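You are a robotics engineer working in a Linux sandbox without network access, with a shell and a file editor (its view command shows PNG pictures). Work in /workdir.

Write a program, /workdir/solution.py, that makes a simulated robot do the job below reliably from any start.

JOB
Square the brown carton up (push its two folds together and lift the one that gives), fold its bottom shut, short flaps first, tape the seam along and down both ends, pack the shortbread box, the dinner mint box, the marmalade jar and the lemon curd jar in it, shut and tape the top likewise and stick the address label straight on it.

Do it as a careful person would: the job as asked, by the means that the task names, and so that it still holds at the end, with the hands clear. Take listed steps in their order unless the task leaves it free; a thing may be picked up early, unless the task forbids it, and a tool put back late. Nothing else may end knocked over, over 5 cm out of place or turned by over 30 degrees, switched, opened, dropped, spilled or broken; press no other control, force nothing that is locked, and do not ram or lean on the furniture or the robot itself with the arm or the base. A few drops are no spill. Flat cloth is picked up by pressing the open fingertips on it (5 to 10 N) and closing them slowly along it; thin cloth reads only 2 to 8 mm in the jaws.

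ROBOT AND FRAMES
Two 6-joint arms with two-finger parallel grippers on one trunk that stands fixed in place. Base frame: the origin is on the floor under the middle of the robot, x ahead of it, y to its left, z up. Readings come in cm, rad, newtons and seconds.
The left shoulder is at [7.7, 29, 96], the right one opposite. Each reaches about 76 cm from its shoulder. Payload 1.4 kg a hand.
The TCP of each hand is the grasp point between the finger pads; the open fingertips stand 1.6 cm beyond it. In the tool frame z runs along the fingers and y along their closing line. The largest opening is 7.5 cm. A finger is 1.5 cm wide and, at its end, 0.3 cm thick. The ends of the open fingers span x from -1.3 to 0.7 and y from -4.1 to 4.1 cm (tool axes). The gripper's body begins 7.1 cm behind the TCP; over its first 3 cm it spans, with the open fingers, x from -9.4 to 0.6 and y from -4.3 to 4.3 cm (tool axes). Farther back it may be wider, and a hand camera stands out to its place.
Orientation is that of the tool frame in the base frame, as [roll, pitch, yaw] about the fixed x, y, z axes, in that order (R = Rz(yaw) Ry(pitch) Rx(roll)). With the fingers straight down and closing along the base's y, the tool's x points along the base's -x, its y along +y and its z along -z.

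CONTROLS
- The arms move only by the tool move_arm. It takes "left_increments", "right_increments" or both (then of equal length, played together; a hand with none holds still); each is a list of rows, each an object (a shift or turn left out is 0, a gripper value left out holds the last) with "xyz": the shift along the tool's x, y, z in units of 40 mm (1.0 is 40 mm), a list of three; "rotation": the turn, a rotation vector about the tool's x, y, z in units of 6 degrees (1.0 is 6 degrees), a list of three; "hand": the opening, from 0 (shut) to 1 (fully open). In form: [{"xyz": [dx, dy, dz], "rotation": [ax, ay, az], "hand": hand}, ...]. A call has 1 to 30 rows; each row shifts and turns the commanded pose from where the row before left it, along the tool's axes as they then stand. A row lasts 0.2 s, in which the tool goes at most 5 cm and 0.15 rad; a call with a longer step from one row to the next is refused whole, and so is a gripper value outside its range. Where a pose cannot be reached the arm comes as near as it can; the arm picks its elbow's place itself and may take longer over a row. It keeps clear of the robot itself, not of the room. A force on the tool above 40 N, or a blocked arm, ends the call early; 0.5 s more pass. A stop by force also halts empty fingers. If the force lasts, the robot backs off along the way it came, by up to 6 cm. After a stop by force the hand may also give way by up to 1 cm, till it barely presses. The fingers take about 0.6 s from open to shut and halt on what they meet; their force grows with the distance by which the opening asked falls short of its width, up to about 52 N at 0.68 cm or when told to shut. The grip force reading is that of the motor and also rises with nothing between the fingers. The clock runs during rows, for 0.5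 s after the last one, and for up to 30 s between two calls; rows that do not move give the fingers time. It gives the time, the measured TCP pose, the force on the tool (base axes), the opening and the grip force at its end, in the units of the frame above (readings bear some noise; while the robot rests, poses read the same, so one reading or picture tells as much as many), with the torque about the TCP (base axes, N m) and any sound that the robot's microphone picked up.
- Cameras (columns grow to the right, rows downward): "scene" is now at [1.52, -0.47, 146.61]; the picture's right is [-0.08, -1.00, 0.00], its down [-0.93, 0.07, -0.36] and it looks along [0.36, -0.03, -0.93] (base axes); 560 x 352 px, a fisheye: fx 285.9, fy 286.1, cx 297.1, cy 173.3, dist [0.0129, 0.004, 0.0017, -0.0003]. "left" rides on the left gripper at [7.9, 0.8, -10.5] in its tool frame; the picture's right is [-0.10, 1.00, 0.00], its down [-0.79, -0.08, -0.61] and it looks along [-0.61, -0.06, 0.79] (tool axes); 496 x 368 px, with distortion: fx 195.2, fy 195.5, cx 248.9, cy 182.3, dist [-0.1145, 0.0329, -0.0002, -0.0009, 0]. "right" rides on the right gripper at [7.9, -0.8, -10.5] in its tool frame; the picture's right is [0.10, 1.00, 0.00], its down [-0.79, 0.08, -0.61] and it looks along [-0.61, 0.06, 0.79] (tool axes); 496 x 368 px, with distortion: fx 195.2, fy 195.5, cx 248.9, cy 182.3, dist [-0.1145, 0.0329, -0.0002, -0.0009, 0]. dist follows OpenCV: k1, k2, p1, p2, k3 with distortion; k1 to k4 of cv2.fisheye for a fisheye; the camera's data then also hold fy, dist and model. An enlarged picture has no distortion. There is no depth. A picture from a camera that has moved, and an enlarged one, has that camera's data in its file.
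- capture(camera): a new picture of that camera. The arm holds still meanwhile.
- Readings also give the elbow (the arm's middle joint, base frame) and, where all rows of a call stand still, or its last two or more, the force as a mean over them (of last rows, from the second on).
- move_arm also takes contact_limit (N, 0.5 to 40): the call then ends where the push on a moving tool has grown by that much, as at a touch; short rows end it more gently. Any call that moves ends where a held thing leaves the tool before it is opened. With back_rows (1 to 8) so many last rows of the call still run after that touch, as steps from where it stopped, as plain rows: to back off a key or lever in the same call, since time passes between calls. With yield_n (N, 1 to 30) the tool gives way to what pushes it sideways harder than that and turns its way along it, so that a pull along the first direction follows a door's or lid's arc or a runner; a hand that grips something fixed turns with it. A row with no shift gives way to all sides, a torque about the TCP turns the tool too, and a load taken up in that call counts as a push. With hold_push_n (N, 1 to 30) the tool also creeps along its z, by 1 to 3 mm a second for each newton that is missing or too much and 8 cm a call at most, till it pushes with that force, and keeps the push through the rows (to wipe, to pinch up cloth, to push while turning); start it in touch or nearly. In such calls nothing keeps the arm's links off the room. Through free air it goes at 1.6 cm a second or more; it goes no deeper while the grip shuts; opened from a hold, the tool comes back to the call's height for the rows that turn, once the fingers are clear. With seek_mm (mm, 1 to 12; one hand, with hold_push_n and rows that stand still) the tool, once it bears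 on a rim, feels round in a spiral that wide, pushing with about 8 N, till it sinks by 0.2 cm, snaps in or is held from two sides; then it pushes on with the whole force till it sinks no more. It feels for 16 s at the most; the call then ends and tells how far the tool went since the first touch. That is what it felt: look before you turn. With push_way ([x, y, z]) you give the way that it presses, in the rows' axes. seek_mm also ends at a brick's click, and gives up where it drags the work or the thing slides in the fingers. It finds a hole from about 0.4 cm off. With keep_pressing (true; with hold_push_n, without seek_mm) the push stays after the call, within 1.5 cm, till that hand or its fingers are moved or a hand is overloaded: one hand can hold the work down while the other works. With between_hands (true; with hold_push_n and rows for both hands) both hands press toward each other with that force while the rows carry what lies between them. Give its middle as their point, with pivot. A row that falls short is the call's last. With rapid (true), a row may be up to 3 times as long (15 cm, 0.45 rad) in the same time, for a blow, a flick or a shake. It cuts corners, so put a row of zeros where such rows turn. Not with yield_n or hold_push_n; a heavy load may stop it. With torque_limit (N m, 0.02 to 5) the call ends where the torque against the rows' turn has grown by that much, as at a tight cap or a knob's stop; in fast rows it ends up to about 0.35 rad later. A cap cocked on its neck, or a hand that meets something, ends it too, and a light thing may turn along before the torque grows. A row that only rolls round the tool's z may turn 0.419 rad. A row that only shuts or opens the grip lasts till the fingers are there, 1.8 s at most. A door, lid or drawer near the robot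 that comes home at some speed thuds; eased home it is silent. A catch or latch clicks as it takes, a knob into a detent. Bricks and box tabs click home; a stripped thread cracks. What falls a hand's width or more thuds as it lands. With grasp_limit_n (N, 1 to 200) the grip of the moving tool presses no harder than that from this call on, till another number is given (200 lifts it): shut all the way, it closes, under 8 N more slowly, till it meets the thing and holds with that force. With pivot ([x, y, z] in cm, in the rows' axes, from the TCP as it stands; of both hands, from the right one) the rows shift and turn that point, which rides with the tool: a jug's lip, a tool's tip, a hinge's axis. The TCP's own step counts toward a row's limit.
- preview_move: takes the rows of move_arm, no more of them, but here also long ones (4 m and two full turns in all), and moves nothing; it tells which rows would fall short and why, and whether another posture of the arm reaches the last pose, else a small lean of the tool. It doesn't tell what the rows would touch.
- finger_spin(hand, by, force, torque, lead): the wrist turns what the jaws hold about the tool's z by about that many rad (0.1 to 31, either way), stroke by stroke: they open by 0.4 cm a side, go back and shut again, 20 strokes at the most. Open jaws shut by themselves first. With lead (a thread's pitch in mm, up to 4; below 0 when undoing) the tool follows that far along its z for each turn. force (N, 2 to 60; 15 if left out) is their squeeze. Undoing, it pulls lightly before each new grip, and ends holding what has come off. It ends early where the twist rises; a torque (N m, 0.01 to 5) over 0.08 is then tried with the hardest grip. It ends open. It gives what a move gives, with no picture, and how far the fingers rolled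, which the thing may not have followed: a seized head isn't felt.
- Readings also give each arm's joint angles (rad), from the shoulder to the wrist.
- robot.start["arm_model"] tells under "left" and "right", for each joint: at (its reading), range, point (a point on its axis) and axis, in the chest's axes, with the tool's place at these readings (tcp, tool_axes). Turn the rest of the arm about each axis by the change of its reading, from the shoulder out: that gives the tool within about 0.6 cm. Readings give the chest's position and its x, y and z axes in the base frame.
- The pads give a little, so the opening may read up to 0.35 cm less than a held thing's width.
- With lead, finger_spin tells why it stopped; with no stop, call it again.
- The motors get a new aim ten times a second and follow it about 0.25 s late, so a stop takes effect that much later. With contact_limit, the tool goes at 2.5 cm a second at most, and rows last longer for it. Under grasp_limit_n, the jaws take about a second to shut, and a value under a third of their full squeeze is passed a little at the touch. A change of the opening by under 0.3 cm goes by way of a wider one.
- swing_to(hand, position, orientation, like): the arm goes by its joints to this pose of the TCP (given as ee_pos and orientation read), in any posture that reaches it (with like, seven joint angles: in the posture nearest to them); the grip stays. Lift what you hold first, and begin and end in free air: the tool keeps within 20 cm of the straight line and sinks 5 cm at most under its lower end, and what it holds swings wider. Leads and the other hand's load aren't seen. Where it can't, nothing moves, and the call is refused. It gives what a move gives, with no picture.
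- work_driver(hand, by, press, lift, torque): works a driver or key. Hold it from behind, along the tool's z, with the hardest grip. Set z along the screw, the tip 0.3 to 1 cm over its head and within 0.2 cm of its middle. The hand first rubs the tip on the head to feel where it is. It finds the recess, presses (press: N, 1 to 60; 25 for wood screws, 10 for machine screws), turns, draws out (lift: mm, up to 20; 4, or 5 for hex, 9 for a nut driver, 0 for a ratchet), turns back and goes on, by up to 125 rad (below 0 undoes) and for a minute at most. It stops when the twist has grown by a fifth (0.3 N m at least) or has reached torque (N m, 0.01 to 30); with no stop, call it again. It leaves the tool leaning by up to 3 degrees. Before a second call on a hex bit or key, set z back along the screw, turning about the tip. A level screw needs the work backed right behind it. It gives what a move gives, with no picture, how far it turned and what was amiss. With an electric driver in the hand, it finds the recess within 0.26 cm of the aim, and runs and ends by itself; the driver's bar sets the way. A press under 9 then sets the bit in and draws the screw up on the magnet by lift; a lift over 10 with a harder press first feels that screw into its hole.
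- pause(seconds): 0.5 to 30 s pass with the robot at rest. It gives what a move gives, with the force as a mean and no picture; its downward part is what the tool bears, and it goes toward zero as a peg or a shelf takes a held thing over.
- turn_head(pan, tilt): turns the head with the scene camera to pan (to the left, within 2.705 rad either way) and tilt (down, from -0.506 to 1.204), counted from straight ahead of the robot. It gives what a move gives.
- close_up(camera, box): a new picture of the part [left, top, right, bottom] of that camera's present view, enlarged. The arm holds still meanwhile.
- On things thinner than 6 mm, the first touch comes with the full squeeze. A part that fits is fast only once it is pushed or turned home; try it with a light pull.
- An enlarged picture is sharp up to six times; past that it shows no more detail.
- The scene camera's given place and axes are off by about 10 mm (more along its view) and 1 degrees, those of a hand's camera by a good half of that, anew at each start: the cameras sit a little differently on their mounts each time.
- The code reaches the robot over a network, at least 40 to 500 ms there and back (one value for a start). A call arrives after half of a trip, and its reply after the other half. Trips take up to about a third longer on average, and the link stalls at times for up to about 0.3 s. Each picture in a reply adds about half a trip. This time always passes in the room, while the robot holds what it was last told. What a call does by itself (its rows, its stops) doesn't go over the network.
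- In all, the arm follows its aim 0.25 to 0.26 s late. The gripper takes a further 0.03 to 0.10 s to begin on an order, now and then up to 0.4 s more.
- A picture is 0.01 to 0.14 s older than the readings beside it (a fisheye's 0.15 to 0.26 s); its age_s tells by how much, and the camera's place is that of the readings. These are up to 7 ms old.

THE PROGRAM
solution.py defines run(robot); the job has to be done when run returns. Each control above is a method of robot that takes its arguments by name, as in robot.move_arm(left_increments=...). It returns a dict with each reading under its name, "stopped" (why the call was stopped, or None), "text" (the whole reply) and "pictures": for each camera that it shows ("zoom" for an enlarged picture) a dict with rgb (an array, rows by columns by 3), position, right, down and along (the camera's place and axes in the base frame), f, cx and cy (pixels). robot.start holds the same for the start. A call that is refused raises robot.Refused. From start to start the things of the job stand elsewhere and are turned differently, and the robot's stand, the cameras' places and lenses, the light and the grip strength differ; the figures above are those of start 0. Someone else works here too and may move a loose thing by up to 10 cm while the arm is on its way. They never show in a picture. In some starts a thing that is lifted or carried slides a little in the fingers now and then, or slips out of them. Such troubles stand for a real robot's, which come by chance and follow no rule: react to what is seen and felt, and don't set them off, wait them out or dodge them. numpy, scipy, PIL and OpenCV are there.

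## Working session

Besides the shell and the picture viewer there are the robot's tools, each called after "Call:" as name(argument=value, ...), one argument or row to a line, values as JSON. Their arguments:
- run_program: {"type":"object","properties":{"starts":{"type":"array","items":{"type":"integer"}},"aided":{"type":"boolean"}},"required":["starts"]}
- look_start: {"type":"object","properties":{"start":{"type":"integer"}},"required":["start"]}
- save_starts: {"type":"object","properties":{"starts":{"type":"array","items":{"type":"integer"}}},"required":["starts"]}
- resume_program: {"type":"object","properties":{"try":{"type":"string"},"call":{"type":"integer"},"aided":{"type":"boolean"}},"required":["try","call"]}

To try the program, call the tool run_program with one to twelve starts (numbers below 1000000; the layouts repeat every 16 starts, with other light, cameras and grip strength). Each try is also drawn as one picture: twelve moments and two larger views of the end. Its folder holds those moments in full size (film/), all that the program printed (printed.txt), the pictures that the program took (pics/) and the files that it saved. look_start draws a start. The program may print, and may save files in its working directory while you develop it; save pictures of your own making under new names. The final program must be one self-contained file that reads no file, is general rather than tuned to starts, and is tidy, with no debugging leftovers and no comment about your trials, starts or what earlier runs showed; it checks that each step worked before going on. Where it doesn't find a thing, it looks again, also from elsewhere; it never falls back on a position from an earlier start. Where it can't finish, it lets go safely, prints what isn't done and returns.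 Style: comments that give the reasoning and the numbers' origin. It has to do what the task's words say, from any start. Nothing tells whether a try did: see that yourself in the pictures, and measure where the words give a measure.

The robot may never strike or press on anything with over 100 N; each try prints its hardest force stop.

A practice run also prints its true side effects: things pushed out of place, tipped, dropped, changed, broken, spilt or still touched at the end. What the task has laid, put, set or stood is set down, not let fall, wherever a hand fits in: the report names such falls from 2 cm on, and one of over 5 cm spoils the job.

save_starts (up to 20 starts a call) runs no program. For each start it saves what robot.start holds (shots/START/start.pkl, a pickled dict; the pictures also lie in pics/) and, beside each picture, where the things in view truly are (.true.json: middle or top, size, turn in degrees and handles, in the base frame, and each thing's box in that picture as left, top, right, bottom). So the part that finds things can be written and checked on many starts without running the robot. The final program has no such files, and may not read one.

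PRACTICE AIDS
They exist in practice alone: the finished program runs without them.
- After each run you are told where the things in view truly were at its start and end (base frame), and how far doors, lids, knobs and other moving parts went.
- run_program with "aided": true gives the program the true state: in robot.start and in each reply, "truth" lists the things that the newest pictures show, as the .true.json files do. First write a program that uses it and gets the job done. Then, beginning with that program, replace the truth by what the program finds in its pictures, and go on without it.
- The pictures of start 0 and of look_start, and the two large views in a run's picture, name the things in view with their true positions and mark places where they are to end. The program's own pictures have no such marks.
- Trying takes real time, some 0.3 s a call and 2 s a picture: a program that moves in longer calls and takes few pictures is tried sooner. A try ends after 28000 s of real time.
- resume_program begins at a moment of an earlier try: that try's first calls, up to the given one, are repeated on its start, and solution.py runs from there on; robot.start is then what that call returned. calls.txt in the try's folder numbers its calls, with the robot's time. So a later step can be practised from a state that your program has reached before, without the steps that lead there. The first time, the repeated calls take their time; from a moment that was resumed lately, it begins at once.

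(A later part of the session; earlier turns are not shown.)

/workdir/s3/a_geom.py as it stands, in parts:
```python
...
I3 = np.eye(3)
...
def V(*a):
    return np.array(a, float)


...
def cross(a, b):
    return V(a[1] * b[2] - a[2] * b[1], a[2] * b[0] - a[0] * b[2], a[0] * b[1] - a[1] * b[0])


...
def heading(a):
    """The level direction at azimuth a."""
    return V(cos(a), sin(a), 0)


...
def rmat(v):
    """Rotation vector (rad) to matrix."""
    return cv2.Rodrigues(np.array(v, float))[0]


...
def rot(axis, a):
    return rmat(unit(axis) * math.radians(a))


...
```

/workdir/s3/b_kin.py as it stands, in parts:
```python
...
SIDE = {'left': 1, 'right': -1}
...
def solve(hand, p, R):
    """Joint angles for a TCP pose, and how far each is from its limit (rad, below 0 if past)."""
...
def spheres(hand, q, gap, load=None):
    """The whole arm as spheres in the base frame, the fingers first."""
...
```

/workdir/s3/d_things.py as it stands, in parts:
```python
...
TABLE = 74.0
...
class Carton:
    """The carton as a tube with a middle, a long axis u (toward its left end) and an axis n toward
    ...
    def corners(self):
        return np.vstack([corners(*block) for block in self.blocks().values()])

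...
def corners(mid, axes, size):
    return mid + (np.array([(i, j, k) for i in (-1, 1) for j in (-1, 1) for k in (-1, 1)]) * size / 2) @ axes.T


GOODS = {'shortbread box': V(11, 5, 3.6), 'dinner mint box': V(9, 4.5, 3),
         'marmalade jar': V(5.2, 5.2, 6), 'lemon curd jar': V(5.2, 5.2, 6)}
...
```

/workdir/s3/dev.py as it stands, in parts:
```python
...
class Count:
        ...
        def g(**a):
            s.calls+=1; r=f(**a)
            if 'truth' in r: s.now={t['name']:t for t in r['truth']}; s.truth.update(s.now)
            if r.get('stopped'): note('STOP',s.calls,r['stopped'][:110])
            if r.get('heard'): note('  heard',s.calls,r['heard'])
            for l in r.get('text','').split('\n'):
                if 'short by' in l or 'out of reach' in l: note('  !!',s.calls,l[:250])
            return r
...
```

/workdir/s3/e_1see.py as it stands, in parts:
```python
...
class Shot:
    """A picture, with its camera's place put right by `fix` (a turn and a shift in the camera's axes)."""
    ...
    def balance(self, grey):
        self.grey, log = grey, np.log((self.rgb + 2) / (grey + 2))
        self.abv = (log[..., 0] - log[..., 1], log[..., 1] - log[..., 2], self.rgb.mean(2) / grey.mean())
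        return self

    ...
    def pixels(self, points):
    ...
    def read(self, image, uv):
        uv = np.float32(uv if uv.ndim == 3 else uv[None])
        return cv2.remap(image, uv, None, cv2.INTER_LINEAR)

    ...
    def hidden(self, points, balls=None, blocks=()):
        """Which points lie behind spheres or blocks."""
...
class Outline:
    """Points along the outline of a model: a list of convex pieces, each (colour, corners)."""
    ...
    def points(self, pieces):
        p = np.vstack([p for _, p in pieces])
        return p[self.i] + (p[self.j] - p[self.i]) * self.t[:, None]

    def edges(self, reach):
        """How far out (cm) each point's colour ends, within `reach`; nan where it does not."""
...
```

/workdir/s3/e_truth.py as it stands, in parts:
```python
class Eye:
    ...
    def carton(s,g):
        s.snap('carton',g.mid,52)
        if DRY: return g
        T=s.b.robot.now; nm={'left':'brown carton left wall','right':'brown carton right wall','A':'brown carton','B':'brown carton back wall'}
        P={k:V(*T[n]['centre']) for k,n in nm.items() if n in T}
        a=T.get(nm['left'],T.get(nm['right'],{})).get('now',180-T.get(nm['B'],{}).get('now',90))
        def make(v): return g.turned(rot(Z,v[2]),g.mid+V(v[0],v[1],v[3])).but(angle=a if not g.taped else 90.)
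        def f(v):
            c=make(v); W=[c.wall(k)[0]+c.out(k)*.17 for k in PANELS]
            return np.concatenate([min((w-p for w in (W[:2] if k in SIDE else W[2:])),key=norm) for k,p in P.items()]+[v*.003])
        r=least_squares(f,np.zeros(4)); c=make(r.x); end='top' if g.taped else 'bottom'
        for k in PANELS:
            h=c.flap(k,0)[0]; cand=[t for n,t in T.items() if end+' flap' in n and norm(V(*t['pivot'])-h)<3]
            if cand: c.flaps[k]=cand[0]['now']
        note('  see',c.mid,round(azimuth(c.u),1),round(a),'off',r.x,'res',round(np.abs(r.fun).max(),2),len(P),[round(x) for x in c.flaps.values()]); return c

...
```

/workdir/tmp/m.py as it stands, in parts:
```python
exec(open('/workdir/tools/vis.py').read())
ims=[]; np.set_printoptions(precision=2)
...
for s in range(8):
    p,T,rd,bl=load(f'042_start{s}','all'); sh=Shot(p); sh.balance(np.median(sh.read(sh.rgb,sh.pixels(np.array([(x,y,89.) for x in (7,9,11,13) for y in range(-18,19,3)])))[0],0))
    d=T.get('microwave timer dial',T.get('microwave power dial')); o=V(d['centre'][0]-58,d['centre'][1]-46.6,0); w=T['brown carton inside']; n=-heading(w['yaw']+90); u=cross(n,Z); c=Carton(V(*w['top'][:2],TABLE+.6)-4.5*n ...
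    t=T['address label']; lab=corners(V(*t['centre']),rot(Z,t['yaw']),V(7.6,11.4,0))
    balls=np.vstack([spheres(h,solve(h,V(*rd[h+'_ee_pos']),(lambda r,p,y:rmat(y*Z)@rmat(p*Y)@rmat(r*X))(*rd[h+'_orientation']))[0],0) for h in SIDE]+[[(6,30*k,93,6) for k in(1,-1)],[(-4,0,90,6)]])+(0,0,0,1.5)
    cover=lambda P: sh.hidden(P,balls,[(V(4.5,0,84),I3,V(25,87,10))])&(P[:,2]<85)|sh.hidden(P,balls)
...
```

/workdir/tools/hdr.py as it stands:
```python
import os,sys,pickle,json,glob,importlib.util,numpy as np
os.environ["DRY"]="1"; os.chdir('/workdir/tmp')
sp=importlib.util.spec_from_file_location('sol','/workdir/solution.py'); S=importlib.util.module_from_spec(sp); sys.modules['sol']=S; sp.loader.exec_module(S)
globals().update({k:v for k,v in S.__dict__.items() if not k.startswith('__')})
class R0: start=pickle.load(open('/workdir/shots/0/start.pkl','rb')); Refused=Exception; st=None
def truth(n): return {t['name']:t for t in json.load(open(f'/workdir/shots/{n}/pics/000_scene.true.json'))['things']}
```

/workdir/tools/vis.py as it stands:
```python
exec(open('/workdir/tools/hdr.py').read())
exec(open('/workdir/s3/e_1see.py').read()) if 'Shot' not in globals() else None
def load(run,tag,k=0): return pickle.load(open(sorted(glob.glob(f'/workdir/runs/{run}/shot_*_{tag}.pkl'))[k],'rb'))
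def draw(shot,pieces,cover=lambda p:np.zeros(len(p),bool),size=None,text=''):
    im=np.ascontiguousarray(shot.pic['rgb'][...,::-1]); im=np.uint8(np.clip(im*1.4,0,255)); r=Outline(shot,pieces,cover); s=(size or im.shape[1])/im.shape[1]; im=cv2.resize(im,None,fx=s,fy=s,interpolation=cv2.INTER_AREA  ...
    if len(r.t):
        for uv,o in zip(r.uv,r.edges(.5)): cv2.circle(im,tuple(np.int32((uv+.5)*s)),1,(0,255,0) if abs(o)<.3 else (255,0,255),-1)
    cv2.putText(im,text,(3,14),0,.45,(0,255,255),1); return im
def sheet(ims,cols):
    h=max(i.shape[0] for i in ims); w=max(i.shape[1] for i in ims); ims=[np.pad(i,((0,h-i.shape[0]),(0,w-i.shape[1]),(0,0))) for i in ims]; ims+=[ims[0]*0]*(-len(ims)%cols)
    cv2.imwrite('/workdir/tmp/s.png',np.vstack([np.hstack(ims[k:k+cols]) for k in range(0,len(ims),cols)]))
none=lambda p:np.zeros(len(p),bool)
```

View /workdir/tmp/s.png

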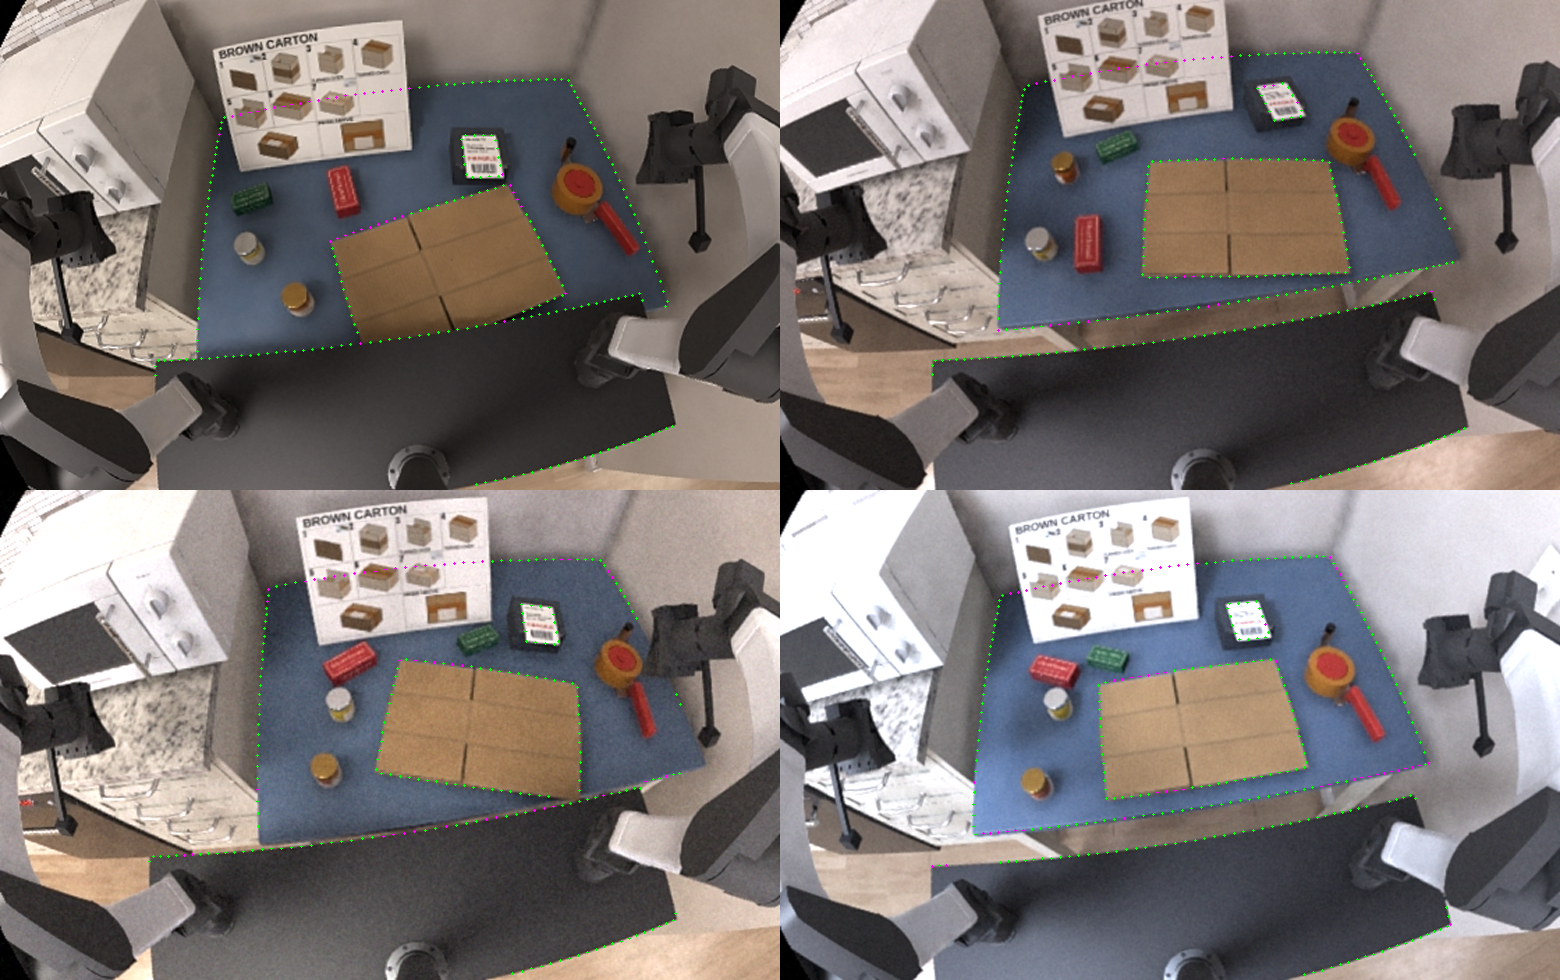

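```bash
cd /workdir && cat > tmp/m2.py <<'E'
exec(open('/workdir/tools/vis.py').read())
np.set_printoptions(precision=2)
def rect(x0,x1,y0,y1,*zs): return np.array([(x,y,z) for x in(x0,x1) for y in (y0,y1) for z in zs],float)
S=[]
for s in range(8):
    p,T,rd,bl=load(f'042_start{s}','all'); sh=Shot(p); sh.balance(np.median(sh.read(sh.rgb,sh.pixels(np.array([(x,y,89.) for x in (7,9,11,13) for y in range(-18,19,3)])))[0],0))
    d=T.get('microwave timer dial',T.get('microwave power dial')); o=V(d['centre'][0]-58,d['centre'][1]-46.6,0); w=T['brown carton inside']; n=-heading(w['yaw']+90); u=cross(n,Z); c=Carton(V(*w['top'][:2],TABLE+.35)-4.5*n-8.5*u,u,n,0.)
    t=T['address label']; 
    balls=np.vstack([spheres(h,solve(h,V(*rd[h+'_ee_pos']),(lambda r,p,y:rmat(y*Z)@rmat(p*Y)@rmat(r*X))(*rd[h+'_orientation']))[0],0) for h in SIDE]+[[(6,30*k,93,6) for k in(1,-1)],[(-4,0,90,6)]])+(0,0,0,1.5)
    if s==0: print(list(T)); print(T['brown carton'],T['brown carton inside'],T['brown carton back wall'])
    S.append((sh,o,c,t,balls))
def pieces(k,g,e):
    sh,o,c,t,balls=S[k]
    cc=rect(-20.5+g[10],20.5+g[11],-13.5+g[12],13.5+g[13],-.35,.35)@c.axes[:,[0,2,1]].T*1+c.mid
    P=[('black',rect(-8+g[0],15.2+g[1],-41.7+g[2],41.7+g[3],89+g[8])),('blue',rect(29.5+g[4],99.7+g[5],-58.7+g[6],42+g[7],74,73+g[9])+o),('card',cc),('white',corners(V(*t['centre']),rot(Z,t['yaw']),V(7.6,11.4,0)))]
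    return [(n,(q-sh.at)@rmat(e[3:6]).T+sh.at+e[:3]) for n,q in P]
x=np.zeros(14+48); sp=np.r_[[1]*10,.3,.3,.3,.3,np.tile(V(1,1,1.5,.02,.02,.02),8)]
for reach in (3,2,1.2,.7,.5,.4):
    rims=[]
    for k in range(8):
        sh,balls=S[k][0],S[k][4]; cover=lambda P: sh.hidden(P,balls,[(V(3.6,0,84),I3,V(24.2,84.4,10))])&(P[:,2]<85)|sh.hidden(P,balls)|((P[:,0]>85+S[k][1][0])&(abs(P[:,1]-S[k][1][1]-10)<30))
        r=Outline(sh,pieces(k,x[:14],x[14+6*k:20+6*k]),cover); rims.append((r,r.edges(reach)))
    def f(x):
        out=[x/sp]
        for k,(r,off) in enumerate(rims):
            d=(np.sum((r.shot.pixels(r.points(pieces(k,x[:14],x[14+6*k:20+6*k])))-r.uv)*r.normal,1)*r.scale-off)[~np.isnan(off)]
            out.append(np.sign(d)*np.sqrt(np.log1p((4*d/reach)**2))*reach/.4)
        return np.concatenate(out)
    x=least_squares(f,x,x_scale=sp,max_nfev=6).x
    print(reach,x[:14],[round(float(np.nanmedian(abs(o))),2) for _,o in rims])
for k in range(8): e=x[14+6*k:20+6*k]; print(k,e[:3],np.degrees(e[3:]))
E
time python3 tmp/m2.py
```

```text
['shortbread box', 'brown carton inside', 'dinner mint box', 'marmalade jar', 'lemon curd jar', 'address label', 'microwave timer dial', 'microwave power dial', 'red tape gun', 'brown carton right bottom flap', 'brown carton back bottom flap', 'brown carton back wall', 'microwave door']Traceback (most recent call last):
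  File "/workdir/tmp/m2.py", line 10, in <module>
    if s==0: print(list(T)); print(T['brown carton'],T['brown carton inside'],T['brown carton back wall'])
                                   ~^^^^^^^^^^^^^^^^
KeyError: 'brown carton'

real	0m0.555s
user	0m0.674s
sys	0m0.055s
```

```bash
cd /workdir && sed -i "s/print(T\['brown carton'\],/print(/" tmp/m2.py && time python3 tmp/m2.py
```

```text
['shortbread box', 'brown carton inside', 'dinner mint box', 'marmalade jar', 'lemon curd jar', 'address label', 'microwave timer dial', 'microwave power dial', 'red tape gun', 'brown carton right bottom flap', 'brown carton back bottom flap', 'brown carton back wall', 'microwave door']
{'name': 'brown carton inside', 'top': [43.0, 0.0, 82.8], 'size': [22.8, 15.8], 'yaw': -90.0} {'name': 'brown carton back wall', 'centre': [47.5, -17.0, 75.2], 'moves': 'turns', 'axis': [-1.0, 0.0, 0.0], 'pivot': [47.5, -29.0, 75.0], 'now': 178.0, 'shut_open': [90.0, 0.0]}
3 [ 1.55  1.    0.75 -1.66  1.97 -0.32  0.86 -1.39  0.02 -3.78 -0.04 -0.61 -0.6  -0.73] [1.2, 0.97, 1.14, 1.23, 0.44, 0.23, 1.06, 1.09]
2 [ 1.03  1.46 -0.9   0.14  1.6  -0.3   0.74 -1.27 -2.25 -2.86 -0.1  -0.55 -0.56 -0.66] [0.07, 0.05, 0.11, 0.08, 0.04, 0.1, 0.09, 0.14]
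1.2 [ 0.9   1.43 -1.06  0.41  1.54 -0.27  0.69 -1.2  -2.45 -2.99 -0.09 -0.51 -0.55 -0.61] [0.08, 0.05, 0.1, 0.07, 0.04, 0.1, 0.08, 0.15]
0.7 [ 0.87  1.49 -1.24  0.53  1.5  -0.27  0.68 -1.26 -2.74 -2.97 -0.08 -0.55 -0.59 -0.61] [0.06, 0.04, 0.1, 0.06, 0.04, 0.07, 0.09, 0.12]
0.5 [ 0.94  1.34 -0.85  0.09  1.46 -0.25  0.62 -1.29 -2.17 -2.98 -0.08 -0.57 -0.62 -0.58] [0.05, 0.04, 0.09, 0.05, 0.04, 0.07, 0.07, 0.1]
0.4 [ 0.97  1.2  -0.55 -0.26  1.35 -0.21  0.57 -1.31 -1.74 -2.76 -0.07 -0.58 -0.63 -0.55] [0.05, 0.04, 0.08, 0.04, 0.04, 0.07, 0.07, 0.1]
0 [-0.7  -0.49  1.67] [ 0.29 -0.68  0.28]
1 [-0.5   0.02  0.92] [-0.36 -0.39 -0.05]
2 [ 0.49 -0.11 -0.35] [ 0.66 -0.38 -0.14]
3 [-1.18  0.25  3.05] [-1.   -0.43 -0.5 ]
4 [-0.52  0.44 -0.04] [0.4  0.12 0.34]
5 [-1.39  0.07  1.69] [ 0.16 -0.25  0.21]
6 [-1.84  0.4   0.29] [0.19 0.2  0.73]
7 [ 0.41  0.29 -0.3 ] [ 0.77 -0.59 -0.64]
real	0m5.992s
user	0m9.166s
sys	0m0.116s
```

```bash
cd /workdir && python3 - <<'E'
s=open('tmp/m2.py').read()
s=s.replace("Carton(V(*w['top'][:2],TABLE+.35)-4.5*n-8.5*u,u,n,0.)","Carton(V(*w['top'][:2],TABLE+.68)-4.5*n-8.5*u,u,n,2.)")
s=s.replace("S.append((sh,o,c,t,balls))","G=[(col,corners(V(*T[n]['centre']),rot(Z,T[n]['yaw']),GOODS[n])) for n,col in (('shortbread box','red'),('dinner mint box','green'))]\n    S.append((sh,o,c,t,balls,G))")
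s=s.replace("sh,o,c,t,balls=S[k]","sh,o,c,t,balls,G=S[k]").replace("('card',cc)","('card',c.corners()),*G")
s=s.replace("for reach in (3,2,1.2,.7,.5,.4):","for reach in (3,2,1.2,1,.7,.7,.5,.5,.4,.4):").replace("max_nfev=6","max_nfev=10")
s=s.replace("74,73+g[9]","74,71+g[9]").replace("29.5+g[4],99.7+g[5],-58.7+g[6],42+g[7]","30+g[4],100+g[5],-58+g[6],42+g[7]")
s+='''
for k,(r,off) in enumerate(rims): print(k,{c:round(float(np.nanmedian(off[r.colour==c])),2) for c in sorted(set(r.colour))})
'''
open('tmp/m2.py','w').write(s)
E
time python3 tmp/m2.py
```

```text
['shortbread box', 'brown carton inside', 'dinner mint box', 'marmalade jar', 'lemon curd jar', 'address label', 'microwave timer dial', 'microwave power dial', 'red tape gun', 'brown carton right bottom flap', 'brown carton back bottom flap', 'brown carton back wall', 'microwave door']
{'name': 'brown carton inside', 'top': [43.0, 0.0, 82.8], 'size': [22.8, 15.8], 'yaw': -90.0} {'name': 'brown carton back wall', 'centre': [47.5, -17.0, 75.2], 'moves': 'turns', 'axis': [-1.0, 0.0, 0.0], 'pivot': [47.5, -29.0, 75.0], 'now': 178.0, 'shut_open': [90.0, 0.0]}
3 [ 0.52 -0.74  2.57 -2.42  0.26  0.12 -0.77 -0.19  3.43 -0.7   0.    0.    0.    0.  ] [1.34, 0.95, 1.0, 1.35, 0.58, 0.25, 1.02, 1.22]
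2 [ 0.04 -0.04  0.48 -0.42  0.1   0.11 -0.91 -0.17  0.5  -0.16 -0.    0.   -0.   -0.  ] [0.07, 0.06, 0.11, 0.18, 0.05, 0.13, 0.09, 0.15]
1.2 [-0.13  0.13 -0.13  0.27  0.17  0.1  -0.93 -0.15 -0.36 -0.51 -0.    0.   -0.   -0.  ] [0.07, 0.06, 0.11, 0.08, 0.05, 0.1, 0.09, 0.17]
1 [-0.18  0.18 -0.3   0.44  0.08  0.13 -0.96 -0.17 -0.62 -0.32  0.   -0.    0.    0.  ] [0.06, 0.06, 0.12, 0.07, 0.04, 0.09, 0.09, 0.16]
0.7 [-0.24  0.19 -0.42  0.57  0.04  0.18 -0.99 -0.14 -0.78 -0.29 -0.   -0.    0.    0.  ] [0.05, 0.06, 0.11, 0.07, 0.05, 0.08, 0.09, 0.12]
0.7 [-0.26  0.22 -0.51  0.67 -0.01  0.18 -0.99 -0.14 -0.91 -0.15  0.   -0.   -0.   -0.  ] [0.05, 0.05, 0.1, 0.06, 0.05, 0.07, 0.08, 0.12]
0.5 [-0.24  0.16 -0.37  0.53 -0.05  0.21 -1.01 -0.14 -0.71 -0.07  0.    0.   -0.    0.  ] [0.05, 0.05, 0.1, 0.06, 0.04, 0.07, 0.08, 0.12]
0.5 [-0.22  0.14 -0.29  0.47 -0.07  0.19 -1.   -0.14 -0.61 -0.    0.    0.    0.    0.  ] [0.05, 0.05, 0.09, 0.06, 0.05, 0.07, 0.08, 0.12]
0.4 [-0.21  0.12 -0.25  0.41 -0.1   0.2  -1.01 -0.14 -0.55  0.05 -0.   -0.   -0.   -0.  ] [0.05, 0.05, 0.1, 0.06, 0.05, 0.07, 0.08, 0.13]
0.4 [-0.21  0.11 -0.23  0.4  -0.11  0.19 -1.   -0.14 -0.51  0.07  0.   -0.   -0.   -0.  ] [0.05, 0.05, 0.1, 0.05, 0.05, 0.07, 0.08, 0.13]
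0 [ 0.42 -0.88  0.24] [ 0.33 -0.73  0.27]
1 [ 0.8   0.   -0.56] [-0.51 -0.26 -0.05]
2 [ 1.7  -0.61 -1.82] [ 0.64 -0.31 -0.13]
3 [-0.07 -0.42  1.68] [-0.89 -0.45 -0.47]
4 [ 0.71 -0.08 -1.48] [0.47 0.22 0.36]
5 [-0.31 -0.94  0.27] [ 0.4  -0.29  0.21]
6 [-0.65  0.14 -1.15] [0.17 0.25 0.75]
7 [ 1.56 -0.57 -1.69] [ 0.93 -0.57 -0.57]
0 {'black': -0.02, 'blue': -0.01, 'card': -0.13, 'green': -0.07, 'red': 0.0, 'white': 0.04}
1 {'black': -0.0, 'blue': -0.02, 'card': -0.03, 'green': -0.17, 'red': 0.01, 'white': 0.15}
2 {'black': -0.0, 'blue': 0.01, 'card': -0.09, 'green': 0.03, 'red': 0.01, 'white': 0.2}
3 {'black': -0.01, 'blue': 0.01, 'card': -0.09, 'green': -0.07, 'red': 0.06, 'white': 0.06}
4 {'black': 0.02, 'blue': 0.0, 'card': -0.15, 'green': -0.06, 'red': 0.0, 'white': 0.13}
5 {'black': 0.0, 'blue': -0.02, 'card': -0.06, 'green': 0.05, 'red': 0.01, 'white': 0.1}
6 {'black': -0.01, 'blue': 0.02, 'card': -0.1, 'green': -0.1, 'red': 0.02, 'white': 0.19}
7 {'black': 0.06, 'blue': -0.04, 'card': -0.09, 'green': -0.1, 'red': 0.04, 'white': 0.15}
real	0m29.159s
user	0m38.272s
sys	0m0.129s
```

```bash
cd /workdir && cat s3/g_1flaps.py s3/g_2tape.py
```

```text
    # ------------------------------------------------------------ the flaps

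    def fold_short(self, over):
        """Both hands fold the end flaps in together, so that the light carton stays put. A crease
        gives back about 45 degrees, so they are bent on past shut, to the angle `over`."""
        b, c = self.b, self.c

        def pose(hand, a, off=0.45, force=0.0):
            hinge, along, normal = c.flap(hand, a)
            R = camera_out(-c.out(hand), np.interp(a, (0, 90, 150), (55, 42, 25)))
            q = fit_pose(hand, hinge + along * 6.1 + normal * off, TIP, R, weight=np.array([normal, c.w, 8 * along]))[0]
            return pressing(hand, q, -normal * force)

        b.travel({h: pose(h, c.flaps[h], 3) for h in SIDE}, 5)
        b.move({h: [pose(h, c.flaps[h])] + [pose(h, a, force=np.interp(k, (0, 5), (2, 4.5)))
                                            for k, a in enumerate(np.linspace(c.flaps[h], over, 7)[1:])]
                for h in SIDE}, speed=9, rest=8)
        self.eye.snap('short', c.at(), 44)
        note('short', over, state(b))
        b.move({h: [pose(h, over - 30), pose(h, over - 55, 1.5), pose(h, over - 75, 4)] for h in SIDE}, speed=12)
        self.place_carton(c.but(left=over - 45, right=over - 45))

    def edge_pose(self, k, a, up=0.0, down=0.0, inward=0.0):
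        """A hand's finger laid level across the top edge of a long flap at angle a. Bearing down on
        the edge and drawing it over keeps the carton from sliding, as a push from the side would not."""
        c, hand = self.c, 'left' if k == 'far' else 'right'
        hinge, along, _ = c.flap(k, a)
        way = -c.u * SIDE[hand] * cos(40) - c.out(k) * sin(40)
        q = fit_pose(hand, hinge + along * FLAP + c.u * SIDE[hand] * 7 + Z * up, FINGER_EDGE, camera_in(way, 40),
                     weight=np.array([6 * cross(way, Z), 2 * way, Z]))[0]
        return pressing(hand, q, -Z * down - c.out(k) * inward, FINGER_EDGE)

    def fold_long(self, k, hold_short):
        """Fold a long flap flat; it springs back to about 45 degrees. It would jam against the edges
        of the short flaps, so the right hand's finger, laid level, holds those down at first."""
        b, c = self.b, self.c
        hand, a0 = 'left' if k == 'far' else 'right', c.flaps[k]
        goals = {hand: self.edge_pose(k, a0, 4)}
        if hold_short:
            # Turned 10 degrees off the seam, the wrist stays out of the far flap's way.
            bar = fit_pose('right', c.at(0, -2.6, 0), FINGER_BAR, camera_in(rot(Z, -10) @ c.u, 40),
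                           weight=np.array([8 * c.w, 3 * c.u, 3 * Z]))[0]
            goals['right'] = offset('right', bar, Z * 6)
        b.travel(goals, 0)
        if hold_short:
            b.move({'right': [offset('right', bar, Z * 3), pressing('right', bar, -Z * 4, FINGER_BAR)]}, speed=8)
            self.eye.snap('bar', c.at(), 44)
            note('bar', state(b), b.point('right', FINGER_BAR) - c.at(0, -3, 0))
        b.move({hand: [self.edge_pose(k, a0, down=2), self.edge_pose(k, a0, down=8)]
                + [self.edge_pose(k, a, 0, 9, 2) for a in (12, 25, 40) if a > a0]}, speed=8)
        self.eye.snap('long', c.at(), 44)
        note(k, 40, state(b), b.point(hand, FINGER_EDGE) - c.at())
        if hold_short:
            b.move({'right': line('right', bar, Z * 3 - c.u * 3) + [offset('right', bar, Z * 8 - c.u * 15)]}, speed=18)
        b.move({hand: [self.edge_pose(k, a, 0, 7) for a in (55, 70, 82, 90)]}, speed=8, rest=4)
        self.eye.snap('long', c.at(), 44)
        note(k, 90, state(b), b.point(hand, FINGER_EDGE) - c.at())
        b.move({hand: [self.edge_pose(k, 70, 0.5), self.edge_pose(k, 50, 1.5), self.edge_pose(k, 40, 5)]}, speed=12)
        self.place_carton(c.but(left=88, right=88, **{k: 45}))

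    def fold_flaps(self, over):
        self.fold_short(over)
        self.see_carton()
        self.to_work()
        self.fold_long('far', True)
        self.rest(['left'])
        self.see_carton()
        self.fold_long('near', False)
        self.rest(['right'])
        self.see_carton()

    # ------------------------------------------------------------ the tape gun

    def gun_grip(self, roller, R, backward):
        """The right hand's posture on the handle of the lying gun, and its shortfall. Taping needs the
        hand the other way round (backward) than the wrist can take it where it lies at first."""
        turn = rot(Y, -12) @ rot(Z, 180) if backward else I3
        return fit_pose('right', roller + R @ GUN_GRIP, ZERO, R @ turn @ DOWN, weight=20 * I3)

    def place_gun(self, roller, R):
        self.gun = (roller, R)
        self.room.blocks.update(gun_blocks(roller, R))

    def hold_gun(self, roller, R):
        """Take note of where the gun is, in the axes of the hand that holds it."""
        p, tool = self.b.pose('right')
        self.held = (tool.T @ (roller - p), tool.T @ R)
        self.b.load['right'] = carried(GUN, *self.held)

    def gun_now(self):
        p, tool = self.b.pose('right')
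        return p + tool @ self.held[0], tool @ self.held[1]

    def gun_pose(self, roller, R, push=ZERO, weight=GUN_WEIGHT):
        """The command that puts the held gun's roller at a point, bearing the gun and pushing."""
        at, axes = self.held
        q = fit_pose('right', roller, at, R @ axes.T, spare=0.08)[0]
        return pressing('right', q, push + Z * weight, at, cross(R @ GUN_MASS_AT, Z * weight) / 100)

    def take_gun(self, backward):
        b = self.b
        self.place_gun(*self.eye.gun(self.gun))
        roller, R = self.gun
        q = self.gun_grip(roller, R, backward)[0]
        b.travel({'right': offset('right', q, Z * 8)}, 6)
        b.move({'right': line('right', b.told['right'], -Z * 8)}, speed=9)
        b.grip('right', 0)
        note('gun gap', b.gap('right'))
        expect(1.5 < b.gap('right') < 3.8, 'the tape gun is not in the hand')
        self.room.drop('gun')
        self.hold_gun(roller, R)
        b.move({'right': [self.gun_pose(roller, R), self.gun_pose(roller + Z * 6, R)]}, speed=10)

    def lay_gun(self, roller, R):
        b = self.b
        b.travel({'right': self.gun_pose(roller + Z * 5, R)})
        self.see_held_gun()
        b.move({'right': [self.gun_pose(roller + Z * 1.5, R), self.gun_pose(roller, R),
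                          self.gun_pose(roller - Z * 0.3, R, weight=0)]}, speed=5)
        b.grip('right', 6)
        b.load['right'] = None
        b.shift({'right': Z * 9})
        self.place_gun(roller, R)

    def see_held_gun(self):
        was = self.gun_now()
        roller, R = self.eye.held_gun(*was)
        self.hold_gun(roller, R)
        note('   gun off by', roller - was[0], np.degrees(rvec(R @ was[1].T)).round())
        return norm(roller - was[0])

    def gun_stand(self):
        """A free place, well right of the carton, where the gun lies turned so that the hand can take it either way."""
        home, R0 = self.gun_home
        gauge, best = self.room.gauge(ignore=['gun', 'table']), (-99, None)
        for turn in range(20, 81, 6):
            R = rot(Z, turn) @ R0
            for dx in range(-16, 9, 3):
                for dy in range(-8, 13, 2):
                    roller = home + R0 @ GUN_MIDDLE + V(dx, dy, 0) - R @ GUN_MIDDLE
                    body = carried(GUN, roller, R)
                    if min(body[:, 0].min() - self.eye.front, body[:, 1].min() - self.eye.side) < 1:
                        continue
                    score = min(gauge(body).min(), 5) - 0.02 * turn - 0.1 * (roller + R @ GUN_MASS_AT)[1]
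                    if score < best[0]:
                        continue
                    grip = R @ rot(Y, -12) @ rot(Z, 180) @ DOWN
                    q, slack = solve('right', roller + R @ GUN_GRIP, grip)
                    score += 40 * min(slack.min() - 0.2, 0) + min(gauge(spheres('right', q, 6)).min() - 3, 0) * 2
                    if score > best[0]:
                        best = (score, (roller, R))
        note('stand', best[0], best[1][0], azimuth(best[1][1][:, 0]))
        return best[1]

    def turn_gun(self):
        self.take_gun(False)
        self.gun_home = self.gun
        self.lay_gun(*self.gun_stand())
        self.rest(['right'])

    # ------------------------------------------------------------ taping

    def shut_flaps(self):
        """The left hand lays a finger level across both long flaps' edges and takes them down."""
        b, c = self.b, self.c
        way = rot(Z, 108) @ c.u

        def pose(z, force=0.0):
            q = fit_pose('left', c.at(7, 0.5, z), FINGER_EDGE + V(-0.8, 0, -0.8), camera_in(way, 40),
                         weight=np.array([8 * cross(way, Z), 2 * way, Z]))[0]
            return pressing('left', q, -Z * force, FINGER_EDGE)

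        top = 0.8 + FLAP * cos(min(c.flaps['far'], c.flaps['near'], 45))
        b.travel({'left': pose(top + 4)}, 0)
        b.move({'left': [pose(top), pose(3.6, 4), pose(2.2, 6), pose(0.9, 8), pose(0.8, 15)]}, speed=6)
        self.place_carton(c.but(**SHUT))
        note('shut', b.point('left') - c.at(7), b.pose('left')[1].T @ Z * 10, azimuth(b.pose('left')[1][:, 2]) - azimuth(c.u), state(b))

    def taping_pose(self, u, z, lean, push=ZERO):
        return self.gun_pose(self.c.at(u, 0, z), gun_axes(self.c, lean), push)

    def roll(self, *keys, speed=6, look=False):
        b, c = self.b, self.c
        b.move({'right': [self.taping_pose(*key) for key in keys]}, speed=speed)
        was = self.gun_now()
        true = self.eye.held_gun(*was)
        f = lambda p: V(*((p - c.at()) @ np.column_stack([c.u, c.w, Z])))
        note('roll', keys[-1][:3], 'read', f(was[0]), 'true', f(true[0]), 'rot',
             (np.degrees(rvec(true[1] @ was[1].T)) @ np.column_stack([c.u, c.w, Z])).round(), state(b)[2:70])
        if look:
            self.see_held_gun()

    def bear(self, way, at):
        """The roller has met the carton: along that direction it is at a known point."""
        roller, R = self.gun_now()
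        self.hold_gun(roller + way * np.clip((at - roller) @ way, -1.5, 1.5), R)

    def hold_far_side(self):
        """Move the left hand off the seam onto the far flap, 2.5 cm clear of the gun's way. Bearing on
        the middle of the far wall, it keeps the carton from turning under the roller's push."""
        b, c = self.b, self.c
        q = fit_pose('left', c.at(3, 6.5, 0.9), TIP, camera_in(rot(Z, 122) @ c.u, 62))[0]
        b.shift({'left': Z * 3.5})
        b.travel({'left': offset('left', q, Z * 3)}, 3)
        b.move({'left': [pressing('left', q, -Z * 4), pressing('left', q, -Z * 15)]}, speed=8)

    def tape(self):
        """Roll one strip up the right end, along the seam and down the left end. The tape sticks
        where the roller presses with over 3 N, and the blade cuts it where it meets the card."""
        b = self.b
        self.take_gun(True)
        b.travel({'right': self.taping_pose(-19, 2, 110)})
        self.see_held_gun()
        self.shut_flaps()
        c = self.see_carton()
        save(self, 'hold%d' % c.taped)
        self.run_tape()

    def run_tape(self):
        b, c = self.b, self.c
        u, wall, top = c.u, LENGTH / 2 + CARD + ROLLER_R, 0.4 + ROLLER_R
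        self.roll((-17, -1, 110), (-16.5, -5, 110), look=True)
        self.roll((-15, -5, 110), look=True)
        # At the roller the arm gives 1 to 1.5 cm for each newton, so the push is only raised once
        # it is in touch, and is let off before each edge.
        self.roll((-wall, -5, 110, u * 2))
        self.bear(u, c.at(-wall))
        self.roll((-wall, -5, 110, u * 5.5), (-wall, -3, 108, u * 5.5 + Z), (-wall, -1.2, 103, u * 5.5 + Z))
        self.roll((-wall - 0.2, -0.8, 103), (-wall, top + 0.3, 90), (-10.6, top + 0.6, 78), look=True)
        self.roll((-10.4, top, 78, -Z * 2))
        self.bear(Z, c.at(z=top))
        self.roll((-10.4, top, 78, -Z * 6.5), (-8, top, 78, u - Z * 8), (-3, top, 80, u - Z * 8), look=True)
        along = [(3, top, 78, u - Z * 8), (8, top, 72, u - Z * 7), (10.8, top, 66, -Z * 6)]
        over = [(11, top + 0.3, 64), (wall, top + 0.3, 52), (wall + 0.4, -0.9, 42)]
        down = [(wall, -1, 42, -u * 5.5), (wall, -4.2, 42, -u * 5.5 - Z)]
        self.hold_far_side()
        self.roll(along[0], look=True)
        self.roll(*along[1:], look=True)
        save(self, 'far%d' % c.taped)
        self.roll(*over, look=True)
        self.roll((wall, -1, 42, -u * 2))
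        self.bear(u, c.at(wall))
        self.roll(*down)
        for lean in range(50, 85, 7):
            self.roll((wall, -4.2, lean, -u * 5))
            if 'snap' in str(b.last.get('heard')):
                break
        else:
            expect(False, 'the tape was not cut')
        self.roll((wall + 1.5, -4, lean), (wall + 3, -2, 70), (wall + 3, 7, 85), speed=12)
        b.travel({'right': self.taping_pose(-19, 8, 100)})
        b.shift({'left': Z * 5})
        self.rest(['left'])
        self.see_carton()
        self.lay_gun(*self.gun)
        self.rest(['right'])
```

```bash
cd /workdir && cat > tmp/m3.py <<'E'
exec(open('/workdir/tools/vis.py').read())
ims=[]
for s in (0,2,5,7):
    p,T,rd,bl=load(f'042_start{s}','R'); ims.append(np.uint8(np.clip(p['rgb'][...,::-1]*1.3,0,255))); print(p['rgb'].shape,p['f'],T.get('red tape gun'))
for r,k in (('053_start3',0),('053_start3',3),('059_start3',0),('053_start0',1)):
    p,T,rd,bl=load(r,'gun',k); ims.append(np.uint8(np.clip(p['rgb'][...,::-1]*1.3,0,255))); print(T.get('red tape gun'))
sheet([cv2.resize(i,(480,480)) for i in ims],4)
E
python3 tmp/m3.py; ls runs/04[5-9]*/shot_*_gun.pkl runs/05*/shot_*_gun.pkl | wc -l; ls runs/0[45]*/shot_*_carton.pkl | wc -l;  ls runs/0[45]*/shot_*_gunlying.pkl | wc -l; ls runs/0[45]*/shot_*_all.pkl | wc -l
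```

```text
(560, 560, 3) 717.9 {'name': 'red tape gun', 'centre': [51.4, -41.6, 76.9], 'size': [30.7, 12.5, 5.8], 'yaw': 10.0, 'tilt': 0, 'foot_top_z': [74.0, 79.8], 'handles': [[42.5, -44.9, 76.9]]}
(560, 560, 3) 632.7 {'name': 'red tape gun', 'centre': [42.6, -51.8, 76.9], 'size': [30.7, 12.5, 5.8], 'yaw': 11.0, 'tilt': 0, 'foot_top_z': [74.0, 79.8], 'handles': [[33.8, -55.3, 76.9]]}
(560, 560, 3) 652.8 {'name': 'red tape gun', 'centre': [44.4, -57.5, 76.9], 'size': [30.7, 12.5, 5.8], 'yaw': -8.0, 'tilt': 0, 'foot_top_z': [74.0, 79.8], 'handles': [[34.9, -57.9, 76.9]]}
(560, 560, 3) 661.1 {'name': 'red tape gun', 'centre': [49.2, -53.6, 76.9], 'size': [30.7, 12.5, 5.8], 'yaw': 1.0, 'tilt': 0, 'foot_top_z': [74.0, 79.8], 'handles': [[39.8, -55.5, 76.9]]}
{'name': 'red tape gun', 'centre': [37.3, -44.1, 81.8], 'size': [30.7, 12.5, 5.8], 'yaw': 30.0, 'tilt': 1, 'foot_top_z': [78.5, 85.0], 'handles': [[30.1, -50.3, 81.9]]}
{'name': 'red tape gun', 'centre': [56.3, -36.5, 98.7], 'size': [30.7, 12.5, 5.8], 'yaw': 126.0, 'tilt': 90, 'foot_top_z': [82.2, 115.3], 'handles': [[57.5, -38.0, 108.1]]}
{'name': 'red tape gun', 'centre': [53.8, -40.7, 98.1], 'size': [30.7, 12.5, 5.8], 'yaw': 108.0, 'tilt': 94, 'foot_top_z': [81.4, 114.8], 'handles': [[54.0, -42.4, 107.5]]}
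{'name': 'red tape gun', 'centre': [60.3, -40.0, 106.4], 'size': [30.7, 12.5, 5.8], 'yaw': 109.0, 'tilt': 95, 'foot_top_z': [89.7, 123.1], 'handles': [[60.8, -42.3, 115.6]]}
175
84
18
26
```

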